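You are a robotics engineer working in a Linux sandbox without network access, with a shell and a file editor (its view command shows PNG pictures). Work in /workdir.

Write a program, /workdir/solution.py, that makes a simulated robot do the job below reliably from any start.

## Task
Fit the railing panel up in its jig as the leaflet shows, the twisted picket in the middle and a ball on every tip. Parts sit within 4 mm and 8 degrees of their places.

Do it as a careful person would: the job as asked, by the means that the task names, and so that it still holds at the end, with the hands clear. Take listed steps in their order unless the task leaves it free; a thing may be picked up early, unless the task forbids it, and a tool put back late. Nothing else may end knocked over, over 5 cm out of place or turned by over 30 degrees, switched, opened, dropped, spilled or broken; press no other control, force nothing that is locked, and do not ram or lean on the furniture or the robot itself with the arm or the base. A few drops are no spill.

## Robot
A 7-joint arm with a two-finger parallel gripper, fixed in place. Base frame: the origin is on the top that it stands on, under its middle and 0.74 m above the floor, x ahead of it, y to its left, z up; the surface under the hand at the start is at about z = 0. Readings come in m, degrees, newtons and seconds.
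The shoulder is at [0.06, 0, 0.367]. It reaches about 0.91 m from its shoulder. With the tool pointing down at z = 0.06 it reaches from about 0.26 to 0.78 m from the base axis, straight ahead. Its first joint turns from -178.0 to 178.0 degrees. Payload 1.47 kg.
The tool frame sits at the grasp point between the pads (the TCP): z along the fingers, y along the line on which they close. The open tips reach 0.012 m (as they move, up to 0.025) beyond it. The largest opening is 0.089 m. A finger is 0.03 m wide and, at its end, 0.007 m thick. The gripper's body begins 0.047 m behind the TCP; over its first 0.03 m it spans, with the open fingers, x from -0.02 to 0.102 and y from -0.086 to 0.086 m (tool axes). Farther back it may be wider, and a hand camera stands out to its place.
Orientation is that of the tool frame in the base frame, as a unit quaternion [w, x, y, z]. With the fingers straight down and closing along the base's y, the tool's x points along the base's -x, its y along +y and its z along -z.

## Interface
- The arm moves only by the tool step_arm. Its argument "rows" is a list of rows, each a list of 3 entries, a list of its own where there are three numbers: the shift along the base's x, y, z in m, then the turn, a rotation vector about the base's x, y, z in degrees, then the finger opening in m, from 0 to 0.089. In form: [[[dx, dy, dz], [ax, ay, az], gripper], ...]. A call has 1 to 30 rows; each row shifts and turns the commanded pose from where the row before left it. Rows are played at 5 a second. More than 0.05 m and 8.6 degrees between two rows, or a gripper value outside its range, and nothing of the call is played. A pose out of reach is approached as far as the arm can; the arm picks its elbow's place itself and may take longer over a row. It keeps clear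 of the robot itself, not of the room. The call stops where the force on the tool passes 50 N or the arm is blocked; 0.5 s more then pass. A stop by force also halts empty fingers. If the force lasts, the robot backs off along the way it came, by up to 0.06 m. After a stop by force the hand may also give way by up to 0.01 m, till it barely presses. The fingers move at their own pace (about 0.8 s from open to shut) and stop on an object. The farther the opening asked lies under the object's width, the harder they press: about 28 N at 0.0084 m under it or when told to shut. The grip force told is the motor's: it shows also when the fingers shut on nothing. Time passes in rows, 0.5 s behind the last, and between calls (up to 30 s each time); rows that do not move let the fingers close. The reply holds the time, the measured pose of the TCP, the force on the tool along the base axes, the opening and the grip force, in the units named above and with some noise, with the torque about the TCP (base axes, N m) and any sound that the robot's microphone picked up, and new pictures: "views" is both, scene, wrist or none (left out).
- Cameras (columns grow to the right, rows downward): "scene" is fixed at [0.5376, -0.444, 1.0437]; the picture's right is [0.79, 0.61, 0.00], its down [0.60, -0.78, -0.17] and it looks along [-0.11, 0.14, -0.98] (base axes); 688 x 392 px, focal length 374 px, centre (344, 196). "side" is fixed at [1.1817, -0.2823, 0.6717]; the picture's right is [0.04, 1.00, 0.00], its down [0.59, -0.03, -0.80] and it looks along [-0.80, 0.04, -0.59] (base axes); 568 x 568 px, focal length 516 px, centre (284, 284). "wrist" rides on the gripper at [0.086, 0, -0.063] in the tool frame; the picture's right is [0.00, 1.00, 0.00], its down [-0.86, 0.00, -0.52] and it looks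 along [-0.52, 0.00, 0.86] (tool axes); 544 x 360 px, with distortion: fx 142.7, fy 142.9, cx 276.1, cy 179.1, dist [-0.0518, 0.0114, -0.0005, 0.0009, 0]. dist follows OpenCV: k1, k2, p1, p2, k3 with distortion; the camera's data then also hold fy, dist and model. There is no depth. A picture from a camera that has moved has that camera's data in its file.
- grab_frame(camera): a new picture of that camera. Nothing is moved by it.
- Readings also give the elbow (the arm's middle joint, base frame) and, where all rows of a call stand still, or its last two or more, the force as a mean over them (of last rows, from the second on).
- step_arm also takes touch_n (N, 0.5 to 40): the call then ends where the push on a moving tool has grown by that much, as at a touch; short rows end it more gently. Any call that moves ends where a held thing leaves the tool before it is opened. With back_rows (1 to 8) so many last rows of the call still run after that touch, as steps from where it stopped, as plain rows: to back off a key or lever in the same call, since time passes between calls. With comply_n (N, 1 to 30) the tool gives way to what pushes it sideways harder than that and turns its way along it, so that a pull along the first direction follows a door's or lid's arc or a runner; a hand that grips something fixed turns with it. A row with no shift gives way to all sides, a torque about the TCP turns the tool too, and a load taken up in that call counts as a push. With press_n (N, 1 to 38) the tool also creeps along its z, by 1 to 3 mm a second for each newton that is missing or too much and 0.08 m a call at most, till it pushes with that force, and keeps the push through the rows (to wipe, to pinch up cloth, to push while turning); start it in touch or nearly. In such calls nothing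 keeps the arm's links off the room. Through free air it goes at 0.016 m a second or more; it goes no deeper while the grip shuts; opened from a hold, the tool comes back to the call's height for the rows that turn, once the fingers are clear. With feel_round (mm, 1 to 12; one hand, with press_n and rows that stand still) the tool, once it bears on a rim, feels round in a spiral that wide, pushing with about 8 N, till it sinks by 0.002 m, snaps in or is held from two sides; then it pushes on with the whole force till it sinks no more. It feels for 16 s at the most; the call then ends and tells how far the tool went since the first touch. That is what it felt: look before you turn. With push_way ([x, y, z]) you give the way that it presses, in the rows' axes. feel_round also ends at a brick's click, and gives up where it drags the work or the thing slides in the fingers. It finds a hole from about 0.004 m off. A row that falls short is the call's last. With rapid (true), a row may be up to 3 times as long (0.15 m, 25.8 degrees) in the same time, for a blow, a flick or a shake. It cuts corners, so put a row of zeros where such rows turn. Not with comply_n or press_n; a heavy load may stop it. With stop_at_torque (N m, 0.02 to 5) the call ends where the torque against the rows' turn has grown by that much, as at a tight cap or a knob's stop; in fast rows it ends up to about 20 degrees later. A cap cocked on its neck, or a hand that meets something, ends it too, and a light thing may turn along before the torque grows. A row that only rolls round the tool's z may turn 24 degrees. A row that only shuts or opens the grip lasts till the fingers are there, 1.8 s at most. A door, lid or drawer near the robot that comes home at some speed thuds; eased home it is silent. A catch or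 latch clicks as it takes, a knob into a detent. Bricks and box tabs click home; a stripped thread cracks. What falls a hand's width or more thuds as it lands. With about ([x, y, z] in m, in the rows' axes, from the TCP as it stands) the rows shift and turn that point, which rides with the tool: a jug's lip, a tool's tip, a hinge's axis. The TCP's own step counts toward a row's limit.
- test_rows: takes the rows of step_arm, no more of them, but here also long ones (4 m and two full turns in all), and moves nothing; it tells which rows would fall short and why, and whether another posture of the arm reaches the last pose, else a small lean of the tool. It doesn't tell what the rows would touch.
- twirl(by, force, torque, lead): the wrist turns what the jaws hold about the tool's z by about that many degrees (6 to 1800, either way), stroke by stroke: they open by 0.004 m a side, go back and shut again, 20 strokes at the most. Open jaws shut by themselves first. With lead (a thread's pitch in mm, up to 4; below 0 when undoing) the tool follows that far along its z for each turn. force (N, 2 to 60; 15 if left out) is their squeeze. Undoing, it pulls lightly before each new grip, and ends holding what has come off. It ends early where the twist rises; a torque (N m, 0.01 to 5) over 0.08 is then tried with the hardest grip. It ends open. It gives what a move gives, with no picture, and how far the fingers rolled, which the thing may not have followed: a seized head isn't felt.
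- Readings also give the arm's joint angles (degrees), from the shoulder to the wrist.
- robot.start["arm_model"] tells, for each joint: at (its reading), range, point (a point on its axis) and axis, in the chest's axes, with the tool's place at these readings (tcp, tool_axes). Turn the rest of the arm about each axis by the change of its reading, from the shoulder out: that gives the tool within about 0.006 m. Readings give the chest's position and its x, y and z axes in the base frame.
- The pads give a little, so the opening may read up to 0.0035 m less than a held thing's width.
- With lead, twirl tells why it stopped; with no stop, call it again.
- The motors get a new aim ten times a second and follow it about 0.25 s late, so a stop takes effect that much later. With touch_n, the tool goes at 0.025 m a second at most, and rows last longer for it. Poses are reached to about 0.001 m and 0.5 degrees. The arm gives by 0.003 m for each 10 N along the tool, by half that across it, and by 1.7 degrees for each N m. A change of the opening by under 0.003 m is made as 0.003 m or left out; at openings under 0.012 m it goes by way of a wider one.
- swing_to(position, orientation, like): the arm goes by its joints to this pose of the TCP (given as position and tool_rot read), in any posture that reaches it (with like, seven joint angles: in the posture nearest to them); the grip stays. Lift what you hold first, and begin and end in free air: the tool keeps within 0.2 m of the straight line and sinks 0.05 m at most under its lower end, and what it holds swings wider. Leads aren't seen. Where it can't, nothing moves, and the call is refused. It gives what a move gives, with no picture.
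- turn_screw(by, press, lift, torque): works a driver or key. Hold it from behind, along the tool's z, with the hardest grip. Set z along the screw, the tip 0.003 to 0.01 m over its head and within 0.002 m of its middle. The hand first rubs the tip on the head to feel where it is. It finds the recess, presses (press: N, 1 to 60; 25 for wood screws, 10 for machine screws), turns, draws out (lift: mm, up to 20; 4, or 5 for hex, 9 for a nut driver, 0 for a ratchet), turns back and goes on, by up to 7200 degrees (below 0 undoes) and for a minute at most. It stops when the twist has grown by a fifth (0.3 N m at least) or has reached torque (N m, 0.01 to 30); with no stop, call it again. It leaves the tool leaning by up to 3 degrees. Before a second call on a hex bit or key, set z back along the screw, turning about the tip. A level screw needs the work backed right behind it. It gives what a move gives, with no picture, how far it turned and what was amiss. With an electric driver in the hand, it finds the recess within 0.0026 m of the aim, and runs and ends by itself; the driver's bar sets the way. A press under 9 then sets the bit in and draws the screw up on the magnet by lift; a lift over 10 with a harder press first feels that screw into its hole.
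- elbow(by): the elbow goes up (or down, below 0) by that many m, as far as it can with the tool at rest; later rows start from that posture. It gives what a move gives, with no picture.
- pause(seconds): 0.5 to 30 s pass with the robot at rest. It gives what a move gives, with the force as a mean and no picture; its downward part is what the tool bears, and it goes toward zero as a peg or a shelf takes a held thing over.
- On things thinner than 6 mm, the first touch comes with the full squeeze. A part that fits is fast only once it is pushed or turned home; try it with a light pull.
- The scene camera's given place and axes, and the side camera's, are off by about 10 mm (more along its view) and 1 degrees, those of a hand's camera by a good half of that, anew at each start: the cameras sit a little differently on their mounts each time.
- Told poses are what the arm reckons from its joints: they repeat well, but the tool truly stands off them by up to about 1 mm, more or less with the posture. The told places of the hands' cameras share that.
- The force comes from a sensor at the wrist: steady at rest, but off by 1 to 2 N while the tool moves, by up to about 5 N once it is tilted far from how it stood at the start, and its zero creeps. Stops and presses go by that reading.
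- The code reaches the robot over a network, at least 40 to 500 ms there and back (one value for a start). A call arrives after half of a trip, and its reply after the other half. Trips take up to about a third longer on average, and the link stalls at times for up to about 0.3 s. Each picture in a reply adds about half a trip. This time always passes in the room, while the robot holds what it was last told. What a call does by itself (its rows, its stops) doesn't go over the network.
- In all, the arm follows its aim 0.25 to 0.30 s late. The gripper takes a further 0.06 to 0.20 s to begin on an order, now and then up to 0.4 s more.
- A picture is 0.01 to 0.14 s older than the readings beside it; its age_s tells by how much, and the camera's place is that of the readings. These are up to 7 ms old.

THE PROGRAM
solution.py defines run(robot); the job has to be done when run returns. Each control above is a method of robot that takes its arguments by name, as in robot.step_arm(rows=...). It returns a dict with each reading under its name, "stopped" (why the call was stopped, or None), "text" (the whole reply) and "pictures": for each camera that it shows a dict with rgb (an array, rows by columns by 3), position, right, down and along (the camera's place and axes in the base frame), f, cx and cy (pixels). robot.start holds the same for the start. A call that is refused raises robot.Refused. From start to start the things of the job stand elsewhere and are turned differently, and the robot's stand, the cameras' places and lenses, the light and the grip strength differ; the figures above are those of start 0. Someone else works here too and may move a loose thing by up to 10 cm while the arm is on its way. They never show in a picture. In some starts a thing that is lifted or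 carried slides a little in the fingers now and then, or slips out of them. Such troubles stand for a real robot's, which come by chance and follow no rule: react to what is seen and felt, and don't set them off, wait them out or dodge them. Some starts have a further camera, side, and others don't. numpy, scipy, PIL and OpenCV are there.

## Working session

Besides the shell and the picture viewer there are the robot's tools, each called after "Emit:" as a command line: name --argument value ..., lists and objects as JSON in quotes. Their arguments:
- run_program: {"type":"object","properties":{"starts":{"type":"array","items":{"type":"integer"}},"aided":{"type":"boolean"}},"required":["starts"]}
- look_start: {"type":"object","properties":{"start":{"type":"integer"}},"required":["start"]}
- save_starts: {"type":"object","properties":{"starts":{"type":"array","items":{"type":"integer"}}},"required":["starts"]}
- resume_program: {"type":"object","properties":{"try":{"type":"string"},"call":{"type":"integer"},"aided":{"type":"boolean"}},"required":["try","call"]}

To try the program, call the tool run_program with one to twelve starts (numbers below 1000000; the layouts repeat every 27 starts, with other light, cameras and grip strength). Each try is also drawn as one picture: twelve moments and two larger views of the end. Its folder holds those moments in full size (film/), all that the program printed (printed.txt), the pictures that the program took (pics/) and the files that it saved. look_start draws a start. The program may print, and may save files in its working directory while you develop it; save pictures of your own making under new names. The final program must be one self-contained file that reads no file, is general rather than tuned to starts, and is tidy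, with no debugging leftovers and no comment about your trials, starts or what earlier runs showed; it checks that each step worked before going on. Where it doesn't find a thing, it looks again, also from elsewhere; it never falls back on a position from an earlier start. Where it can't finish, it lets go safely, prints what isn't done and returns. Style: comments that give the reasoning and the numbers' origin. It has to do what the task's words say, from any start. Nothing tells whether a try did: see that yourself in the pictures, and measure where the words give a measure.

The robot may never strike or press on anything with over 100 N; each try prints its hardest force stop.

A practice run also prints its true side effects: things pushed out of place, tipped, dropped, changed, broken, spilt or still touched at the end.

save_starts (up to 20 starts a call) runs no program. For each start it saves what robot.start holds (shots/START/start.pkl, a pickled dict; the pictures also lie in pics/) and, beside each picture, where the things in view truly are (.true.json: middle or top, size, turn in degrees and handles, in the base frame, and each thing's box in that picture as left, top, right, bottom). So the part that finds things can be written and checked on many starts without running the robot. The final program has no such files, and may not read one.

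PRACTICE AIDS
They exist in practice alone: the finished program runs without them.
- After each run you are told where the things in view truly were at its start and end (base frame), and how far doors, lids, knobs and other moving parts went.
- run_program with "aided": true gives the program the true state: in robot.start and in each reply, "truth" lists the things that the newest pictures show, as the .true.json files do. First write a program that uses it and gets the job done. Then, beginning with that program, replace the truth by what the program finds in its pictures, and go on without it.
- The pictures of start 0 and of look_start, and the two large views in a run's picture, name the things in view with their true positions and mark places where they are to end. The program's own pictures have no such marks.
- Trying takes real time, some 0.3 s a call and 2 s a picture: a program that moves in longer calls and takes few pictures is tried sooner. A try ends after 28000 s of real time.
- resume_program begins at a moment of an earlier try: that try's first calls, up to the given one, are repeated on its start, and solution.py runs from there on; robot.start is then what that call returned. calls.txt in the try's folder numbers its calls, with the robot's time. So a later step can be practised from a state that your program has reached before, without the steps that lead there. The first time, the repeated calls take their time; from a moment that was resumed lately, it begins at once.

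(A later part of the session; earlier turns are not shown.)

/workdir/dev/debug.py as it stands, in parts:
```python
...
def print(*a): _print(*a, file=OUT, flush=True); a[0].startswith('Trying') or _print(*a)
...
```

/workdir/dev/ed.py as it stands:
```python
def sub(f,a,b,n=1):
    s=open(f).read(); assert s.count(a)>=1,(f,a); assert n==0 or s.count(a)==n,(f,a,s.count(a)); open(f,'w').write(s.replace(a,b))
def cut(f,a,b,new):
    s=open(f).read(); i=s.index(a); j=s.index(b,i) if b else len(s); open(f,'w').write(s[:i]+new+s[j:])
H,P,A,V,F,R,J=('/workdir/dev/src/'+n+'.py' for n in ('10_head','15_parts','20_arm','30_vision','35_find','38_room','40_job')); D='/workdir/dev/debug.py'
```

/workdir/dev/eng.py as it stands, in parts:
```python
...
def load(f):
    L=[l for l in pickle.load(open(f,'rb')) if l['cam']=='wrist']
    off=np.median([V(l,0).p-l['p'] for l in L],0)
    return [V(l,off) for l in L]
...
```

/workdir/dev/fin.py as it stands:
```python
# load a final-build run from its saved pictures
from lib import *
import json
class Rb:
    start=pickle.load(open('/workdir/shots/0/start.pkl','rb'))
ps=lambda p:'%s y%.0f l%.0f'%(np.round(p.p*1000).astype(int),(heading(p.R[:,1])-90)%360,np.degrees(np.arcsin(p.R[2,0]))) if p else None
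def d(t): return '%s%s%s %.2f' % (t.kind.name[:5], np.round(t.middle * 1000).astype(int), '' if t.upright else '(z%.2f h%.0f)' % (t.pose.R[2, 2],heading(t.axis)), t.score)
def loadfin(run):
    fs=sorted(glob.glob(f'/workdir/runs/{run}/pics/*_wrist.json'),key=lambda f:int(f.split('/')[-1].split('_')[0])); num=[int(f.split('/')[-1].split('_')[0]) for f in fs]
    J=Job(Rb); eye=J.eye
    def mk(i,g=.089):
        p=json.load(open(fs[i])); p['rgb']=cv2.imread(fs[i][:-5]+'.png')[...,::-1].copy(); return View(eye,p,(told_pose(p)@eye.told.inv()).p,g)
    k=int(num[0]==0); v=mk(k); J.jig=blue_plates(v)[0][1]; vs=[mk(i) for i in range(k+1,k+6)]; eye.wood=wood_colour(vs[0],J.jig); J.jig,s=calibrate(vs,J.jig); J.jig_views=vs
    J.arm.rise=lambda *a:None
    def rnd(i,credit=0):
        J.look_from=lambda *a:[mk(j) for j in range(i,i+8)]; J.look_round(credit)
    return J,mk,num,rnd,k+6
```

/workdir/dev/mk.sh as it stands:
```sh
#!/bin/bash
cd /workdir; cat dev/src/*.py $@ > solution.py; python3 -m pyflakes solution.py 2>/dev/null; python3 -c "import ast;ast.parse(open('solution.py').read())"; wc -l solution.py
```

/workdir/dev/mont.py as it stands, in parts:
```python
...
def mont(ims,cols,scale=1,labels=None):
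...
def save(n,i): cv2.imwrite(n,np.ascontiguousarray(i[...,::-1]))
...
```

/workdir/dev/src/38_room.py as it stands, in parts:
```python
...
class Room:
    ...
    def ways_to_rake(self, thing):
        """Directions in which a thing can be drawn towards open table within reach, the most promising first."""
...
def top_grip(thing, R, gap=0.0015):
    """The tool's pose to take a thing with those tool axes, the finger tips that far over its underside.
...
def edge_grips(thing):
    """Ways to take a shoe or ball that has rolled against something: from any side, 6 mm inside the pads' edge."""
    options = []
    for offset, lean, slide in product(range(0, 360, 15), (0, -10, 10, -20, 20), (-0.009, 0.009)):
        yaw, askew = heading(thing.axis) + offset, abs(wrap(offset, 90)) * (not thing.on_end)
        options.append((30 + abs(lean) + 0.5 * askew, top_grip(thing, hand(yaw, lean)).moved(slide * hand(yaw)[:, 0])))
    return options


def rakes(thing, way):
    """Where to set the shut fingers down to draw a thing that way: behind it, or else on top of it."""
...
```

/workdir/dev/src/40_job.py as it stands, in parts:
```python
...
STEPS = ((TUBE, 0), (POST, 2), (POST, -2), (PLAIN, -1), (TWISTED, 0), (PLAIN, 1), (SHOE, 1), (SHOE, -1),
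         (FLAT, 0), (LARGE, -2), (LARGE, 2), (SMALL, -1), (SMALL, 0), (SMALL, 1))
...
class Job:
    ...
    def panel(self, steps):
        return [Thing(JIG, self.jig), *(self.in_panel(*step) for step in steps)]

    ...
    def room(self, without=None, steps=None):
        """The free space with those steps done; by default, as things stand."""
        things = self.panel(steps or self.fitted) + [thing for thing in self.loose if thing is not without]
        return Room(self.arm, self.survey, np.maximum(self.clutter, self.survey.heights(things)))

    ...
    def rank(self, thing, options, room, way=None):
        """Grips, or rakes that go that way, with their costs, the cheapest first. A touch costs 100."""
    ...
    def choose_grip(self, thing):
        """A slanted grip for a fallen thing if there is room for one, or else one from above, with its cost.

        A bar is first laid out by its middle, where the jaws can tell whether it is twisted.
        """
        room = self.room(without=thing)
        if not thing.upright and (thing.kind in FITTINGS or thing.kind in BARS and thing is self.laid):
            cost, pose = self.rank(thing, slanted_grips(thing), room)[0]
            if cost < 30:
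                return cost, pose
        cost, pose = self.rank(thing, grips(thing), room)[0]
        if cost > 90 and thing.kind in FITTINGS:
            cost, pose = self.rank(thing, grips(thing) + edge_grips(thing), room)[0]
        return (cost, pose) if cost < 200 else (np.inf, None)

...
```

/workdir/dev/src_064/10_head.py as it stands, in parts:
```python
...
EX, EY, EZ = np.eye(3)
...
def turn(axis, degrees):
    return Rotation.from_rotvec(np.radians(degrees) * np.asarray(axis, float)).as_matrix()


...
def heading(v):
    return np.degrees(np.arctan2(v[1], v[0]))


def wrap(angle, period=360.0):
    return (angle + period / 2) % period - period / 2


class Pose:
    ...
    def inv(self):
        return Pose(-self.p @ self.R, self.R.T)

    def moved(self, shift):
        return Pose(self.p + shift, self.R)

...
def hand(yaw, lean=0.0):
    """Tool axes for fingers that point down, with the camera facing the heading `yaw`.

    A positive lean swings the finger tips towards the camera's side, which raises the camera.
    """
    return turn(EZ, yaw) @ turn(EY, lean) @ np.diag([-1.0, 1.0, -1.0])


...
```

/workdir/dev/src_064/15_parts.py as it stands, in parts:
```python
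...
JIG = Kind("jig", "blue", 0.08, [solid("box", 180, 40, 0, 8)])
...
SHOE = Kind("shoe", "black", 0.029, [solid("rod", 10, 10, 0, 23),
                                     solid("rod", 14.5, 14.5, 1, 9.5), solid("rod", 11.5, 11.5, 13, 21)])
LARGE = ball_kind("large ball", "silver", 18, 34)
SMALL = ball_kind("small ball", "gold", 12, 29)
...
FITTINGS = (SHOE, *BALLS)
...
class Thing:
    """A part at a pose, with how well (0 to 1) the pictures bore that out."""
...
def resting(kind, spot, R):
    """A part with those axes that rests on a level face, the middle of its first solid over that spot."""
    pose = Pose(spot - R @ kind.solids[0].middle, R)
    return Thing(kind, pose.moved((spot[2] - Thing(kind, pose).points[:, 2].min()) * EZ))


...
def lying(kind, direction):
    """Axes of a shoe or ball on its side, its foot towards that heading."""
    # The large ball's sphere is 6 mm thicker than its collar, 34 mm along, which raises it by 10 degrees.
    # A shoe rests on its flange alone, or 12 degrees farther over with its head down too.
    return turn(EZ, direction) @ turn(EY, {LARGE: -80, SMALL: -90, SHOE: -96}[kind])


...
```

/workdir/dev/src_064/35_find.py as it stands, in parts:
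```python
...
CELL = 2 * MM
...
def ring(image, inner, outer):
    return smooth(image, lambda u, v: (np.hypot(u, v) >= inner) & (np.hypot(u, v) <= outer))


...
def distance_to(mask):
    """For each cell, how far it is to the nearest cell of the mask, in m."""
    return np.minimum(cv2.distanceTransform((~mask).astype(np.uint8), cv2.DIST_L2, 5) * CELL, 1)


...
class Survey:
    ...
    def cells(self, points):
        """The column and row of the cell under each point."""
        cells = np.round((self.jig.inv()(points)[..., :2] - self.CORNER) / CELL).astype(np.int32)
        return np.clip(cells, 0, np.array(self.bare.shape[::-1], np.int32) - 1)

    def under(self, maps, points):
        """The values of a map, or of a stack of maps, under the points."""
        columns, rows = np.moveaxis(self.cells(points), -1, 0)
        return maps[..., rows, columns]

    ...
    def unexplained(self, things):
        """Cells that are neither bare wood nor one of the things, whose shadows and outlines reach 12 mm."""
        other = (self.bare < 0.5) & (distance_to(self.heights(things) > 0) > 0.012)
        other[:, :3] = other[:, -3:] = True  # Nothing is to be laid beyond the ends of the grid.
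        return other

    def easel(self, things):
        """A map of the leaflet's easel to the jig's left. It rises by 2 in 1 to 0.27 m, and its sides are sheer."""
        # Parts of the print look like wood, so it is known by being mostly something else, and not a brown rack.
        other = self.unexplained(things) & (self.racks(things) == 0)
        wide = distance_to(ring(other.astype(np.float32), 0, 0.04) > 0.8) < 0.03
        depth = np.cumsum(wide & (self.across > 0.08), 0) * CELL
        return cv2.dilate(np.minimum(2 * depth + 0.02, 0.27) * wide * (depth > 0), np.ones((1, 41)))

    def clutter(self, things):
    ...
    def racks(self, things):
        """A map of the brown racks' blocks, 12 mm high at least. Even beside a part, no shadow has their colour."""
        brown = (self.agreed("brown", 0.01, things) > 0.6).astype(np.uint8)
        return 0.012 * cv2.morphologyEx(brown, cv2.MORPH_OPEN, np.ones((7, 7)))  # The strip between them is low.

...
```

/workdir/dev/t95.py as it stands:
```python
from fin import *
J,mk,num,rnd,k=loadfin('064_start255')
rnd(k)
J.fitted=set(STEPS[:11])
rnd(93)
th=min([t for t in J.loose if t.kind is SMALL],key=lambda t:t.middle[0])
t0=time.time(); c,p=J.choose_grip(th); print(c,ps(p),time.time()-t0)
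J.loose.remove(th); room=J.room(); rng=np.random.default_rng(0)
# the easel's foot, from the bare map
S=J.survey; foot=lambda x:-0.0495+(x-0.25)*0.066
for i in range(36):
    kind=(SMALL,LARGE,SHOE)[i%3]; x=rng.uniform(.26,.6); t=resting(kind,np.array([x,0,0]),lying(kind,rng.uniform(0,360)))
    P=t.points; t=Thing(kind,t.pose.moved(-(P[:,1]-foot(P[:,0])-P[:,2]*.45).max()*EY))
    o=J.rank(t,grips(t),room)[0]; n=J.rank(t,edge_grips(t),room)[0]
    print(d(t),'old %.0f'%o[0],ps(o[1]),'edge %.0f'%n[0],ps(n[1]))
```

```bash
cd /workdir/dev && export OMP_NUM_THREADS=1 && python3 - <<'E'
import json,glob
n=0
for f in sorted(glob.glob('/workdir/shots/*/pics/*.true.json')):
    t=json.load(open(f)); t=t['things'] if isinstance(t,dict) else t
    for x in t:
        if 'leaflet' in x['name'] and n<3: print(f[-32:],x); n+=1
from ed import *
sub(F,'''        depth = np.cumsum(wide & (self.across > 0.08), 0) * CELL
        return cv2.dilate(np.minimum(2 * depth + 0.02, 0.27) * wide * (depth > 0), np.ones((1, 41)))
''','''        depth = np.cumsum(wide & np.maximum.accumulate(other & wide & (self.across > 0.08)), 0) * CELL
        # Higher up it gets 20 mm of room in front and 50 mm at its sides; at its foot, where balls stop, none.
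        heights = cv2.dilate(np.minimum(np.minimum(3 * depth, 2 * depth + 0.04), 0.27) * wide, np.ones((1, 51)))
        return np.where(heights > 0.09, heights, cv2.erode(heights, np.ones((1, 51))))
''')
E
cat > t96.py <<'E'
from fin import *
def old(self,things):
    other = self.unexplained(things) & (self.racks(things) == 0)
    wide = distance_to(ring(other.astype(np.float32), 0, 0.04) > 0.8) < 0.03
    depth = np.cumsum(wide & (self.across > 0.08), 0) * CELL
    return cv2.dilate(np.minimum(2 * depth + 0.02, 0.27) * wide * (depth > 0), np.ones((1, 41)))
ims=[]
for run,i,n in [('064_start255',93,11),('062_start251',7,0),('062_start253',7,0),('062_start252',7,0)]:
    J,mk,num,rnd,k=loadfin(run); rnd(k)
    if n: J.fitted=set(STEPS[:n]); rnd(i)
    S=J.survey; th=J.panel(J.fitted)+J.loose
    for H in (old(S,th),S.easel(th)):
        im=cv2.applyColorMap(np.clip(H/0.27*255,0,255).astype(np.uint8),cv2.COLORMAP_JET)[...,::-1].copy()
        im[H==0]=255; e=cv2.morphologyEx((S.bare<.5).astype(np.uint8),cv2.MORPH_GRADIENT,np.ones((2,2)))>0; im[e]=0; ims.append(im[180:,:420])
save('/tmp/a.png',mont(ims,2,1.6,list(range(len(ims)))))
E
python3 t96.py; python3 t95.py | cut -c1-110
```

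```text
hots/10/pics/000_scene.true.json {'name': 'leaflet', 'centre': [0.421, -0.033, 0.133], 'size': [0.42, 0.193, 0.265], 'yaw': 13.0, 'tilt': 0, 'foot_top_z': [0.0, 0.265], 'box': [419, 148, 551, 370]}
shots/10/pics/000_side.true.json {'name': 'leaflet', 'centre': [0.421, -0.033, 0.133], 'size': [0.42, 0.193, 0.265], 'yaw': 13.0, 'tilt': 0, 'foot_top_z': [0.0, 0.265], 'box': [316, 116, 559, 403]}
hots/10/pics/000_wrist.true.json {'name': 'leaflet', 'centre': [0.421, -0.033, 0.133], 'size': [0.42, 0.193, 0.265], 'yaw': 13.0, 'tilt': 0, 'foot_top_z': [0.0, 0.265], 'box': [151, -5, 294, 266]}
57.5 [285 -72  29] y105 l-20 0.4049685001373291
small[477 -64  12](z0.00 h-83) 1.00 old 8 [477 -64  25] y97 l0 edge 30 [475 -55  25] y97 l0
large[274 -59  18](z0.17 h-174) 1.00 old 102 [283 -62  37] y96 l-20 edge 73 [284 -68  28] y96 l-20
shoe[537 -40  14](z-0.10 h149) 1.00 old 215 [530 -52  38] y239 l42 edge 51 [537 -49  25] y89 l0
small[466 -43  12](z0.00 h83) 1.00 old 67 [464 -55  38] y278 l35 edge 48 [464 -53  27] y98 l-10
large[445 -48  18](z0.17 h157) 1.00 old 185 [449 -60  37] y247 l42 edge 38 [453 -59  24] y82 l0
shoe[537 -40  14](z-0.10 h-179) 1.00 old 114 [537 -45  37] y91 l-20 edge 34 [538 -49  25] y91 l0
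small[552 -41  12](z0.00 h-168) 1.00 old 84 [562 -52  38] y282 l35 edge 38 [561 -51  25] y87 l0
large[508 -63  18](z0.17 h-117) 1.00 old 11 [508 -63  24] y63 l0 edge 30 [504 -71  24] y63 l0
shoe[553 -38  14](z-0.10 h15) 1.00 old 103 [556 -48  38] y285 l35 edge 48 [553 -48  27] y90 l-10
small[362 -64  12](z0.00 h-28) 1.00 old 43 [360 -72  38] y122 l-20 edge 48 [367 -73  27] y137 l-10
large[270 -75  18](z0.17 h-135) 1.00 old 259 [278 -71  37] y135 l-20 edge 58 [282 -78  28] y120 l-20
shoe[488 -44  14](z-0.10 h53) 1.00 old 243 [483 -50  38] y233 l28 edge 56 [488 -53  25] y98 l0
small[469 -60  12](z0.00 h-42) 1.00 old 15 [463 -62  25] y108 l0 edge 38 [471 -70  25] y123 l0
large[599 -38  18](z0.17 h173) 1.00 old 80 [607 -46  37] y263 l35 edge 30 [607 -48  24] y83 l0
shoe[493 -44  14](z-0.10 h54) 1.00 old 243 [488 -50  38] y234 l28 edge 56 [493 -53  25] y99 l0
small[494 -58  12](z0.00 h-40) 1.00 old 15 [488 -61  25] y110 l0 edge 38 [496 -68  25] y125 l0
large[306 -57  18](z0.17 h80) 1.00 old 41 [305 -61  37] y95 l-20 edge 58 [306 -67  28] y95 l-20
shoe[439 -49  14](z-0.10 h-68) 1.00 old 69 [442 -59  38] y292 l35 edge 38 [438 -58  25] y97 l0
small[425 -46  12](z0.00 h140) 1.00 old 135 [437 -58  38] y290 l42 edge 62 [435 -55  27] y95 l-10
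large[578 -58  18](z0.17 h-51) 1.00 old 11 [577 -58  24] y114 l0 edge 30 [583 -65  24] y129 l0
shoe[454 -48  14](z-0.10 h-64) 1.00 old 106 [459 -58  38] y296 l35 edge 38 [454 -58  25] y101 l0
small[462 -63  12](z0.00 h-58) 1.00 old 5 [462 -63  25] y122 l0 edge 30 [467 -71  25] y122 l0
large[393 -52  18](z0.17 h140) 1.00 old 134 [401 -59  37] y290 l42 edge 58 [401 -60  24] y95 l0
shoe[337 -54  14](z-0.10 h44) 1.00 old 276 [339 -55  28] y134 l-20 edge 72 [336 -65  28] y89 l-20
small[289 -54  12](z0.00 h120) 1.00 old 80 [295 -61  38] y90 l-20 edge 84 [295 -66  29] y90 l-20
large[528 -63  18](z0.17 h-94) 1.00 old 9 [528 -63  24] y86 l0 edge 30 [528 -54  24] y86 l0
shoe[558 -41  14](z-0.10 h-159) 1.00 old 87 [562 -51  38] y291 l35 edge 38 [559 -50  25] y96 l0
small[374 -68  12](z0.00 h-126) 1.00 old 15 [378 -69  25] y69 l0 edge 30 [369 -75  25] y54 l0
large[413 -50  18](z0.17 h107) 1.00 old 72 [414 -50  33] y92 l0 edge 40 [415 -59  24] y92 l0
shoe[338 -55  14](z-0.10 h-161) 1.00 old 152 [342 -65  38] y289 l35 edge 48 [339 -65  27] y94 l-10
small[398 -68  12](z0.00 h-109) 1.00 old 10 [398 -68  25] y71 l0 edge 30 [395 -77  25] y71 l0
large[291 -58  18](z0.17 h29) 1.00 old 261 [285 -66  37] y119 l-20 edge 58 [284 -70  28] y104 l-20
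shoe[362 -52  14](z-0.10 h62) 1.00 old 239 [357 -62  38] y242 l35 edge 55 [360 -62  27] y92 l-10
small[328 -52  12](z0.00 h159) 1.00 old 221 [332 -64  38] y249 l28 edge 55 [339 -60  27] y99 l-10
large[384 -65  18](z0.17 h-142) 1.00 old 28 [388 -67  33] y68 l0 edge 38 [396 -69  24] y113 l0
shoe[474 -44  14](z-0.10 h154) 1.00 old 174 [468 -56  38] y244 l42 edge 55 [475 -54  27] y94 l-10
```

View /tmp/a.png

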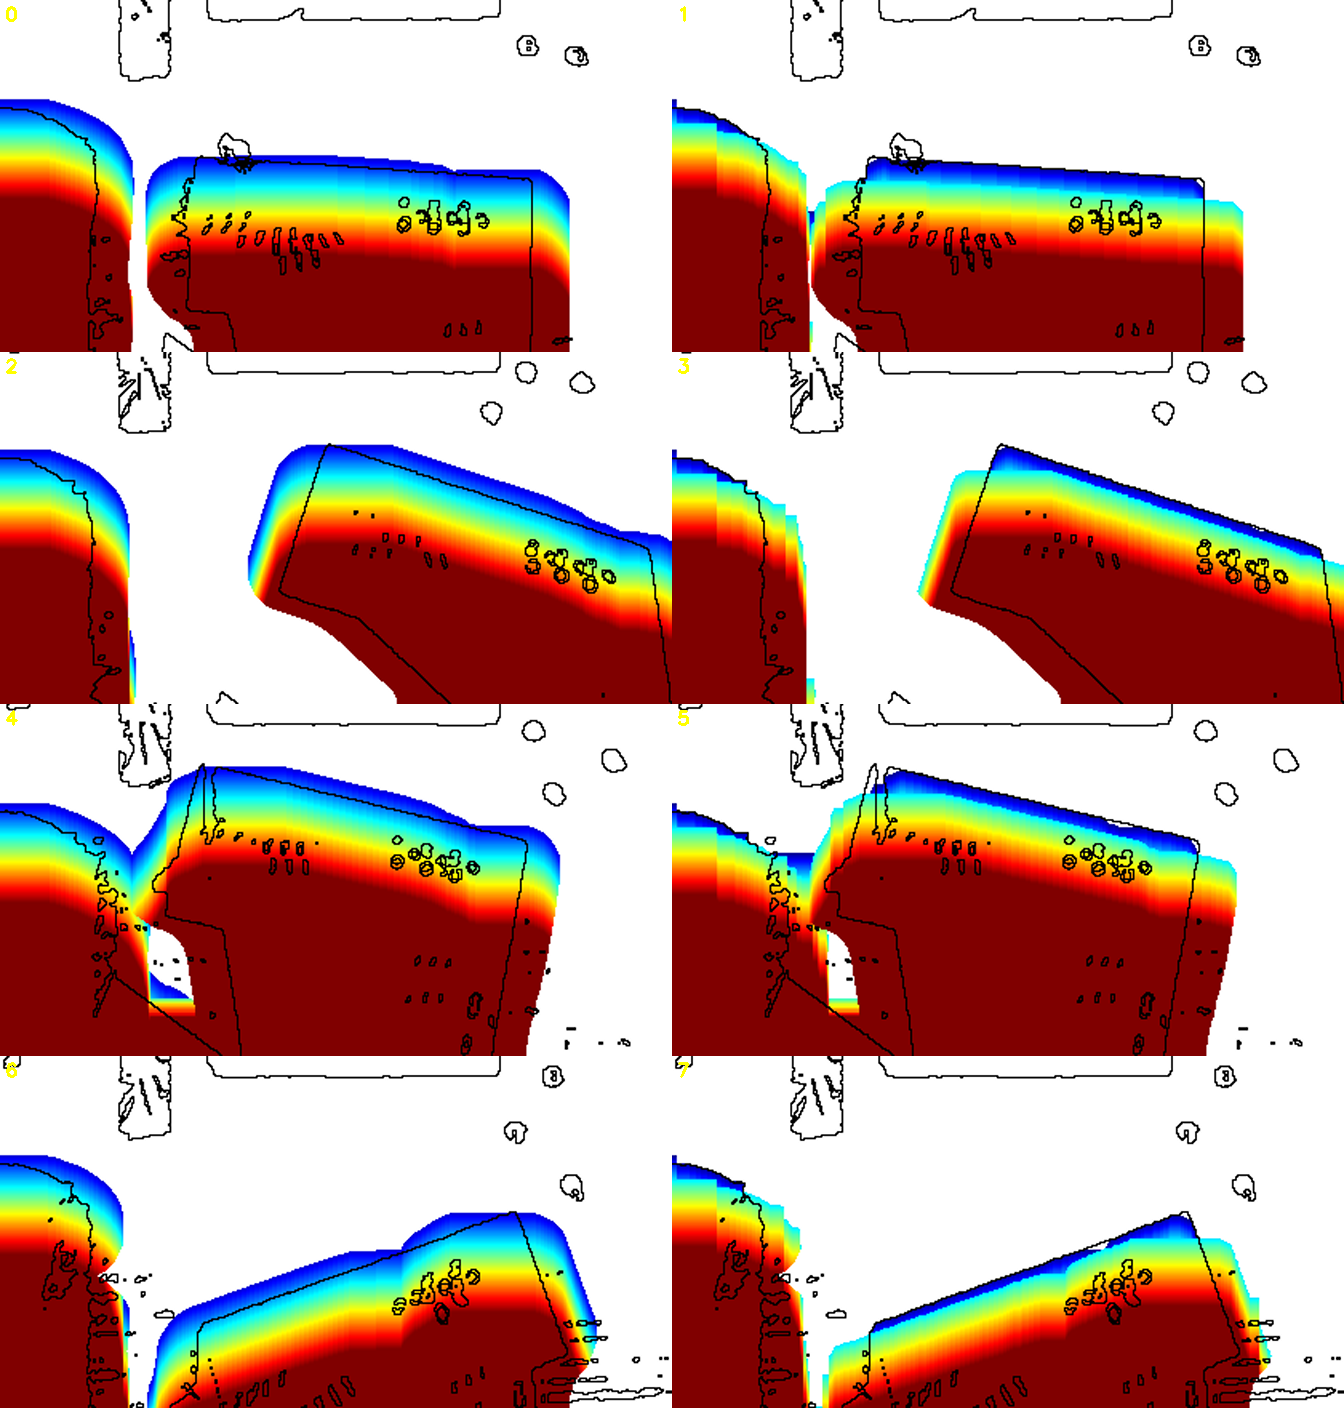

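```bash
cd /workdir/dev && export OMP_NUM_THREADS=1 && python3 - <<'E'
from ed import *
sub(R,'''    for offset, lean, slide in product(range(0, 360, 15), (0, -10, 10, -20, 20), (-0.009, 0.009)):
        yaw, askew = heading(thing.axis) + offset, abs(wrap(offset, 90)) * (not thing.on_end)
        options.append((30 + abs(lean) + 0.5 * askew, top_grip(thing, hand(yaw, lean)).moved(slide * hand(yaw)[:, 0])))
''','''    for offset, lean, side in product(range(0, 360, 15), (0, 10, 20), (-1, 1)):  # It leans the way it is shifted.
        yaw, askew = heading(thing.axis) + offset, abs(wrap(offset, 90)) * (not thing.on_end)
        pose = top_grip(thing, hand(yaw, -side * lean)).moved(0.009 * side * hand(yaw)[:, 0])
        options.append((30 + lean + 0.5 * askew, pose))
''')
sub(J,"if cost > 90 and thing.kind in FITTINGS:","if cost > 60 and thing.kind in FITTINGS:")
E
cat > res2.py <<'E'
# res2.py RUN START NFITTED [extra]: resume build for a run of a final build
from fin import *
import os
run,start,n=sys.argv[1],sys.argv[2],int(sys.argv[3])
st=Rb.start=pickle.load(open(f'/workdir/shots/{start}/start.pkl','rb'))
J,mk,num,rnd,k=loadfin(run); rnd(k); a=J.arm
def plain(x):
    if isinstance(x,dict): return {k:plain(v) for k,v in x.items()}
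    if isinstance(x,(list,tuple)): return [plain(v) for v in x]
    return x.tolist() if hasattr(x,'tolist') else x
c=dict(jig=(J.jig.p,J.jig.R),mount=(J.eye.mount.p,J.eye.mount.R),wood=J.eye.wood,first=(a.first_pose.p,a.first_pose.R),start={k:st[k] for k in('arm_model','chest position')},fitted=[(k.name,h) for k,h in STEPS[:n]])
open('/tmp/res_opt.py','w').write('RESUME = %r\n%s\n'%(plain(c),'\n'.join(sys.argv[4:])))
os.system('/workdir/dev/mk.sh /tmp/res_opt.py dev/debug.py')
E
python3 t95.py | awk '{print $(NF-6),$(NF-5),$(NF-4)}' | tr '\n' ';'; echo; python3 res2.py 064_start255 255 11; awk '$2>800 && $2<960' ../runs/064_start255/calls.txt | awk '{printf "%s %s %s; ",$1,$2,substr($4,1,2)}'
```

```text
57.5 [285 -72;edge 30 [475;edge 73 [284;edge 51 [537;edge 48 [464;edge 38 [453;edge 34 [538;edge 38 [561;edge 30 [504;edge 48 [553;edge 48 [367;edge 58 [282;edge 56 [488;edge 38 [471;edge 30 [607;edge 56 [493;edge 38 [496;edge 58 [306;edge 38 [438;edge 62 [435;edge 30 [583;edge 38 [454;edge 30 [467;edge 58 [401;edge 72 [336;edge 84 [295;edge 30 [528;edge 38 [559;edge 30 [369;edge 40 [415;edge 48 [339;edge 30 [395;edge 58 [284;edge 55 [360;edge 55 [339;edge 38 [396;edge 55 [475;
2181 solution.py
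345 802.7 sw; 346 804.1 st; 347 806.8 sw; 348 809.0 st; 349 811.2 sw; 350 812.6 st; 351 816.6 sw; 352 818.2 st; 353 820.5 sw; 354 822.5 sw; 355 823.8 st; 356 827.8 sw; 357 829.2 st; 358 831.4 sw; 359 832.8 st; 360 837.0 sw; 361 838.4 st; 362 844.4 st; 363 846.1 st; 364 848.7 sw; 365 850.1 st; 366 851.6 st; 367 853.1 st; 368 854.5 sw; 369 856.0 st; 370 857.5 st; 371 859.3 sw; 372 860.5 st; 373 861.9 st; 374 864.4 st; 375 867.5 sw; 376 869.0 st; 377 871.7 sw; 378 873.8 st; 379 876.0 sw; 380 877.4 st; 381 880.2 sw; 382 882.9 sw; 383 884.3 st; 384 887.1 sw; 385 889.0 sw; 386 890.4 st; 387 894.5 sw; 388 896.8 st; 389 899.0 sw; 390 900.5 st; 391 904.6 sw; 392 906.0 st; 393 909.8 st; 394 911.5 st; 395 914.1 sw; 396 915.5 st; 397 916.8 st; 398 918.5 st; 399 919.8 sw; 400 921.2 st; 401 922.7 st; 402 925.3 sw; 403 926.6 st; 404 928.9 st; 405 930.6 st; 406 933.7 sw; 407 935.1 st; 408 937.8 sw; 409 940.0 st; 410 942.8 sw; 411 945.0 st; 412 947.9 sw; 413 950.4 sw; 414 951.9 st; 415 954.9 sw; 416 956.7 sw; 417 958.2 st; 
```

Emit:
resume_program --try "064_start255" --call 361 --aided true

```text
start 255: the program ran to its end; ended at 1213 s after 164 calls; force stops 0; side effects: none; picture: runs/066_start255/film.png
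truly, at the start (base frame, m): punched tube rail middle [0.393, -0.342, 0.01], turned 0.0 degrees; punched flat rail middle [0.432, -0.428, 0.016], turned 4.0 degrees; end post middle [0.17, -0.374, 0.098], turned 0.0 degrees; end post middle [0.17, -0.324, 0.098], turned 0.0 degrees; plain picket middle [0.17, -0.274, 0.094], turned 0.0 degrees; twisted picket middle [0.17, -0.224, 0.094], turned 0.0 degrees; plain picket middle [0.17, -0.174, 0.094], turned 0.0 degrees; cast picket shoe middle [0.67, -0.39, 0.012], turned 9.0 degrees; cast picket shoe middle [0.662, -0.33, 0.012], turned 3.0 degrees; large ball finial middle [0.602, -0.35, 0.026], turned 3.0 degrees; small ball finial middle [0.647, -0.189, 0.02], turned 26.0 degrees; small ball finial middle [0.655, -0.255, 0.02], turned 7.0 degrees; small ball finial middle [0.707, -0.177, 0.02], turned -24.0 degrees; large ball finial middle [0.752, -0.291, 0.026], turned 19.0 degrees
truly, at the end (base frame, m): punched tube rail middle [0.43, -0.264, 0.018], turned 0.0 degrees; punched flat rail middle [0.43, -0.264, 0.172], turned 0.0 degrees; end post middle [0.3, -0.264, 0.098], turned 2.0 degrees; end post middle [0.56, -0.264, 0.098], turned 2.0 degrees; plain picket middle [0.495, -0.264, 0.098], turned 2.0 degrees; twisted picket middle [0.43, -0.264, 0.098], turned 2.0 degrees; plain picket middle [0.365, -0.264, 0.098], turned 0.0 degrees; cast picket shoe middle [0.365, -0.264, 0.04], turned -88.0 degrees; cast picket shoe middle [0.495, -0.264, 0.04], turned -88.0 degrees; large ball finial middle [0.3, -0.265, 0.202], turned -88.0 degrees; small ball finial middle [0.43, -0.264, 0.196], turned -89.0 degrees; small ball finial middle [0.365, -0.264, 0.196], turned 90.0 degrees; small ball finial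 middle [0.496, -0.264, 0.196], turned -88.0 degrees; large ball finial middle [0.56, -0.264, 0.202], turned -87.0 degrees; leaflet middle [0.437, 0.057, 0.133], turned 3.0 degrees
The panel is fitted up.
```

```bash
cd /workdir; cut -c1-220 $(ls -d runs/065*)/dbg.txt
```

```text
ls: cannot access 'runs/065*': No such file or directory
cut: /dbg.txt: No such file or directory
```

```bash
cd /workdir; ls runs | tail -4; cut -c1-220 runs/066_start255/dbg.txt
```

```text
064_start257
064_start258
064_start259
066_start255
[c3 v-1] LEAFLET [437.  56. 133.] 4.0
[c20 v7] ROUND 5s kept 0 of 0; missing 0; small[ 647 -190  29] 1.00; small[ 707 -178  30] 1.00; small[290 -59 12](z0.00 h31) 0.90
[c20 v7] FETCH t=885 small[290 -59 12](z0.00 h31) 0.90 cost 58 [284 -73  28] y106 l-20
[c24 v8]    track 0.80  d [-0.7 -1.2 -0. ] err[-1.2 -0.3 -0.4] tilt 90
[c25 v9]    track 0.92  d [-0.2  1.5 -0.1] err[-1.3  1.  -0.5] tilt 90
[c27 v10]    track 0.80  d [-0.4  2.2  0.1] err[-1.7  3.3 -0.3] tilt 90
[c28 v10] LEAFLET [437.  57. 133.] 3.0
[c28 v10]    width 42.9
[c32 v10]    set_down  dz 40.9 [ 258 -362   73] y60 l-0
[c34 v10]    set_down  dz -1.0 [ 259 -363   32] y60 l-0
[c36 v10] LAID 9s small[ 270 -363  12](z-0.08 h-16) 1.00
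[c36 v10] FETCH t=936 small[ 270 -363  12](z-0.08 h-16) 1.00 cost 0 [ 279 -366   28] y344 l55
[c41 v11]    track 0.95  d [-1.9 -3.6 -0.1] err[-0.3  0.9  0.7] tilt 90
[c42 v12]    track 0.95  d [ 0.8 -0.2 -0.2] err[0.5 0.8 0.5] tilt 90
[c45 v13]    track 0.75  d [-0.   0.1 -0.1] err[0.5 0.8 0.4] tilt 90
[c46 v13]    width 23.7
[c49 v13]    set_down  dz 40.6 [ 318 -383   69] y360 l50
[c51 v13]    set_down  dz -0.3 [ 319 -384   28] y360 l50
[c53 v13] LAID 0s small[ 310 -383  12](z0.00 h-0) 1.00
[c53 v13] FETCH t=970 small[ 310 -383  12](z0.00 h-0) 1.00 cost 0 [ 319 -383   28] y360 l55
[c56 v14]    track 0.97  d [-0.7  1.3  0. ] err[-0.5  1.1  0.3] tilt 90
[c57 v15]    track 1.00  d [ 0.8 -0.5 -0. ] err[0.3 0.6 0.3] tilt 90
[c62 v16]    track 0.86  d [0.6 0.5 0. ] err[0.9 1.1 0.3] tilt 90
[c63 v16]    width 23.7
[c68 v16]    set_down  dz 39.8 [ 334 -383   78] y360 l-35
[c70 v16]    set_down  dz 0.4 [ 334 -383   38] y360 l-35
[c72 v16] LAID 1s small[ 350 -383  29] 1.00
[c72 v16] FETCH t=1009 small[ 350 -383  29] 1.00 cost 11 [ 350 -383   34] y132 l0
[c76 v17]    track 0.96  d [ 0.  -1.3 -0. ] err[-0.4 -1.5  0.8] tilt 0
[c77 v18]    track 1.00  d [-0.4  0.4  0. ] err[-0.8 -1.1  0.8] tilt 0
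[c79 v19]    track 0.98  d [-0.6  0.8  0.1] err[-1.3 -0.3  0.9] tilt 0
[c80 v19]    width 24.0
[c84 v20]    held 0.83 d [ 1.4  0.1 -1.6] [-0.2  2.3  0. ] err[-0.4  0.1  2.3] tilt 0
[c89 v20]    fit_round (0, 0) dz -9.9 [ 365 -264  211] y138 l-2
[c95 v21]    inplace 0.98 small ball [-1.1 -0.1 -0.3]
[c95 v21] FETCH t=1067 small[ 647 -190  29] 1.00 cost 0 [ 647 -190   29] y164 l0
[c100 v22]    track 1.00  d [ 0.1 -0.   0. ] err[-0.2 -1.4  0.9] tilt 0
[c101 v23]    track 1.00  d [-0.5  0.1  0. ] err[-0.7 -1.3  1. ] tilt 0
[c103 v24]    track 0.94  d [-0.9  0.1 -0.1] err[-1.5 -1.2  0.9] tilt 0
[c104 v24]    width 24.0
[c108 v25]    held 0.83 d [ 0.3  0.  -0.9] [-0.  1. -0.] err[ 0.  -0.3  1.5] tilt 0
[c115 v25]    fit_round (0, 0) dz -11.0 [ 430 -264  205] y50 l-1
[c120 v26]    inplace 0.98 small ball [-0.8 -0.9 -0.5]
[c120 v26] FETCH t=1121 small[ 707 -178  30] 1.00 cost 0 [ 707 -178   30] y166 l0
[c125 v27]    track 1.00  d [ 0.  -0.1  0. ] err[-0.3 -1.5  1.2] tilt 0
[c126 v28]    track 1.00  d [-0.2  0.1  0. ] err[-0.6 -1.4  1.2] tilt 0
[c128 v29]    track 0.86  d [-0.8  0.3 -0.2] err[-1.3 -1.1  1. ] tilt 0
[c129 v29]    width 23.7
[c134 v30]    held 0.83 d [ 0.4 -0.  -0.6] [ 0.   1.4 -0. ] err[-0.2 -0.4  1.2] tilt 0
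[c140 v30]    fit_round (0, 0) dz -10.4 [ 496 -265  206] y103 l-1
[c145 v31]    inplace 1.00 small ball [-0.1 -0.5 -0.4]
[c148 v32]    inplace 0.80 large ball [-0.5 -1.1 -0.3]
[c152 v33]    inplace 0.95 large ball [-0.6 -0.6 -0. ]
[c155 v34]    inplace 0.98 small ball [-1.3 -0.3 -0.3]
[c158 v35]    inplace 0.98 small ball [-0.6 -1.1 -0.5]
[c161 v36]    inplace 1.00 small ball [-0.6 -0.6 -0.2]
The panel is fitted up.
[c163 v36] END t=1213 cpu=23
```

```bash
cd /workdir/dev && export OMP_NUM_THREADS=1 && cat > t97.py <<'E'
from fin import *
run,i,n=sys.argv[1],int(sys.argv[2]),int(sys.argv[3])
J,mk,num,rnd,k=loadfin(run); rnd(k); J.fitted=set(STEPS[:n]); rnd(i)
J.loose=[t for t in J.loose if t.upright]; room=J.room(); S=J.survey; rng=np.random.default_rng(1)
obst=cv2.morphologyEx((S.bare<.5).astype(np.uint8),cv2.MORPH_OPEN,np.ones((2,2))); obst[S.heights([Thing(JIG,J.jig)])>0]=1
if 'start255' in run: cv2.circle(obst,tuple(map(int,S.cells(np.array([.283,-.066,0])))),10,0,-1)
D=distance_to(obst>0); im=np.dstack([255-obst*120]*3).astype(np.uint8); im=cv2.resize(im,None,fx=2,fy=2,interpolation=0); res=Counter()
for trial in range(int(sys.argv[4])):
    kind=(SMALL,LARGE,SHOE)[trial%3]; p=J.jig([rng.uniform(-.2,.3),rng.choice([-1,1])*rng.uniform(.065,.1),0]); way=turn(EZ,rng.uniform(0,360))@EX; R=lying(kind,rng.uniform(0,360))
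    for s in range(150):
        t=resting(kind,p+way*s*.002,R); P=t.points
        if S.under(D,P[P[:,2]<.012]).min()<.002: break
    else: continue
    if s==0 or J.jig.inv()(t.middle)[1]<-.24: continue
    c,pose=J.choose_grip(t); tag='ok' if c<110 else 'tight' if c<200 else 'none'
    if c>=110:
        o=[cost for way in room.ways_to_rake(t) for cost,pose in J.rank(t,rakes(t,way),room,way)[:1] if cost<130]
        if o: tag+='+rake'
        print(d(t),'%.0f'%c,tag,flush=True)
    res[tag]+=1; cv2.circle(im,tuple(map(int,S.cells(t.middle)*2)),8,(0,160,0) if c<110 else (0,0,255) if 'rake' in tag else (255,160,0) if c<200 else (255,0,0),2)
print(res); save('/tmp/a.png',im)
E
time python3 t97.py 064_start255 93 11 330
```

```text
shoe[122  44  14](z-0.10 h104) 1.00 inf none
small[ 880 -262   12](z0.00 h-87) 1.00 inf none
small[127 -38  12](z0.00 h-74) 1.00 inf none
large[ 809 -503   18](z0.17 h158) 1.00 inf none
shoe[ 876 -298   14](z-0.10 h-41) 1.00 inf none
large[ 855 -283   18](z0.17 h-161) 1.00 inf none+rake
small[133 -33  12](z0.00 h-54) 1.00 inf none
large[124 -34  18](z0.17 h-131) 1.00 inf none
shoe[ 213 -200   14](z-0.10 h128) 1.00 125 tight+rake
shoe[ 87 -89  14](z-0.10 h29) 1.00 inf none
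shoe[ 873 -358   14](z-0.10 h139) 1.00 inf none
shoe[ 238 -219   14](z-0.10 h-122) 1.00 118 tight+rake
large[228 -75  18](z0.17 h-105) 1.00 123 tight
large[ 874 -354   18](z0.17 h-98) 1.00 inf none
Counter({'ok': 215, 'none': 10, 'tight+rake': 2, 'none+rake': 1, 'tight': 1})
real	1m21.806s
user	1m21.384s
sys	0m0.281s
```

View /tmp/a.png

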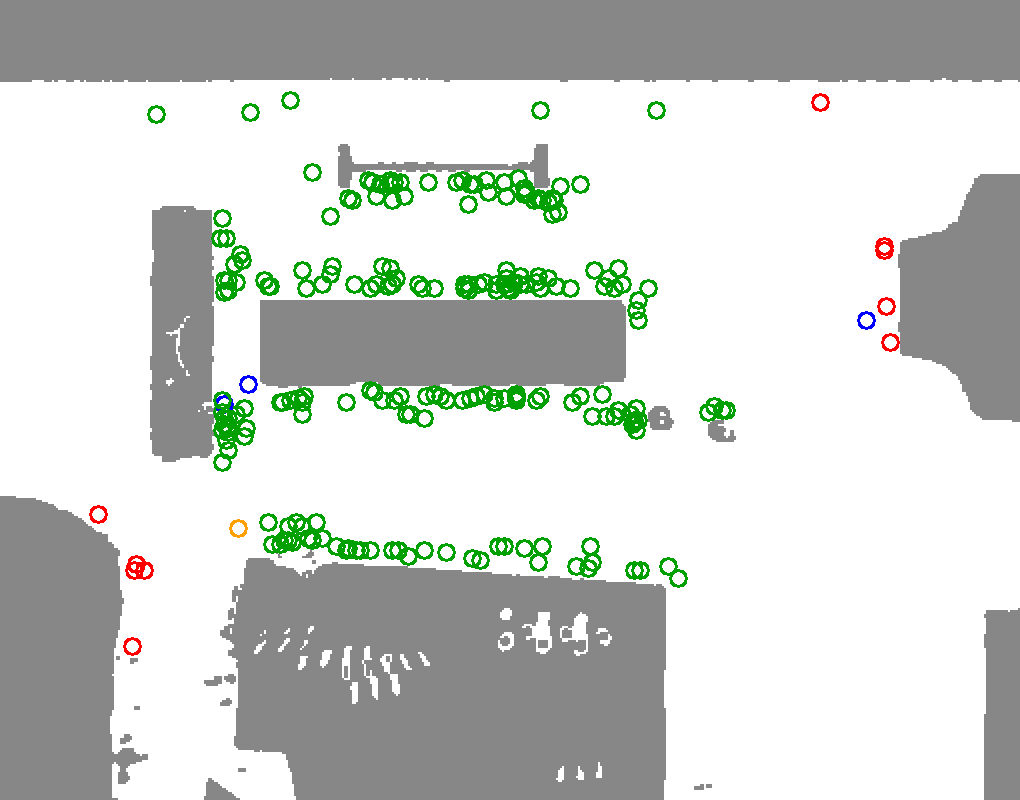

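```bash
cd /workdir/dev && export OMP_NUM_THREADS=1 && python3 dry.py 062_start253 064_start256 && cd .. && dev/mk.sh && awk 'length>120' solution.py | wc -l && cp solution.py dev/final_067.py && diff dev/final_064.py solution.py
```

```text
062_start253 14
left 0 Counter({'all': 46})
064_start256 14
left 0 Counter({'all': 90})
2038 solution.py
0
990,991c990,993
<         depth = np.cumsum(wide & (self.across > 0.08), 0) * CELL
<         return cv2.dilate(np.minimum(2 * depth + 0.02, 0.27) * wide * (depth > 0), np.ones((1, 41)))
---
>         depth = np.cumsum(wide & np.maximum.accumulate(other & wide & (self.across > 0.08)), 0) * CELL
>         # Higher up it gets 20 mm of room in front and 50 mm at its sides; at its foot, where balls stop, none.
>         heights = cv2.dilate(np.minimum(np.minimum(3 * depth, 2 * depth + 0.04), 0.27) * wide, np.ones((1, 51)))
>         return np.where(heights > 0.09, heights, cv2.erode(heights, np.ones((1, 51))))
1221c1223
<     if thing.kind in FITTINGS and abs(thing.axis @ R[:, 1]) > 0.8:  # end to end
---
>     if thing.kind in FITTINGS and abs(thing.axis @ R[:, 1]) > 0.2:  # askew, or end to end
1253a1256,1265
> def edge_grips(thing):
>     """Ways to take a shoe or ball that has rolled against something: from any side, 6 mm inside the pads' edge."""
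>     options = []
>     for offset, lean, side in product(range(0, 360, 15), (0, 10, 20), (-1, 1)):  # It leans the way it is shifted.
>         yaw, askew = heading(thing.axis) + offset, abs(wrap(offset, 90)) * (not thing.on_end)
>         pose = top_grip(thing, hand(yaw, -side * lean)).moved(0.009 * side * hand(yaw)[:, 0])
>         options.append((30 + lean + 0.5 * askew, pose))
>     return options
> 
> 
1303c1315
<     if thing.kind in RAILS or abs(thing.axis @ R[:, 1]) > 0.8:
---
>     if thing.kind in RAILS or thing.kind in FITTINGS and abs(thing.axis @ R[:, 1]) > 0.2:
1607a1620,1621
>         if cost > 60 and thing.kind in FITTINGS:
>             cost, pose = self.rank(thing, grips(thing) + edge_grips(thing), room)[0]
1674c1688
<         arm.jaws(grip_width(thing, pose.R) - 0.012 if thing.kind in FITTINGS else 0)
---
>         arm.jaws(min(grip_width(thing, pose.R), thing.kind.width) - 0.012 if thing.kind in FITTINGS else 0)
1694c1708,1709
<         if not self.arm.holds or not -0.003 < grip_width(held, np.eye(3)) - width < most:
---
>         least = -0.02 if kind in FITTINGS and not can_stand(held) else -0.003  # A fallen one may stay askew.
>         if not self.arm.holds or not least < grip_width(held, np.eye(3)) - width < most:
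```

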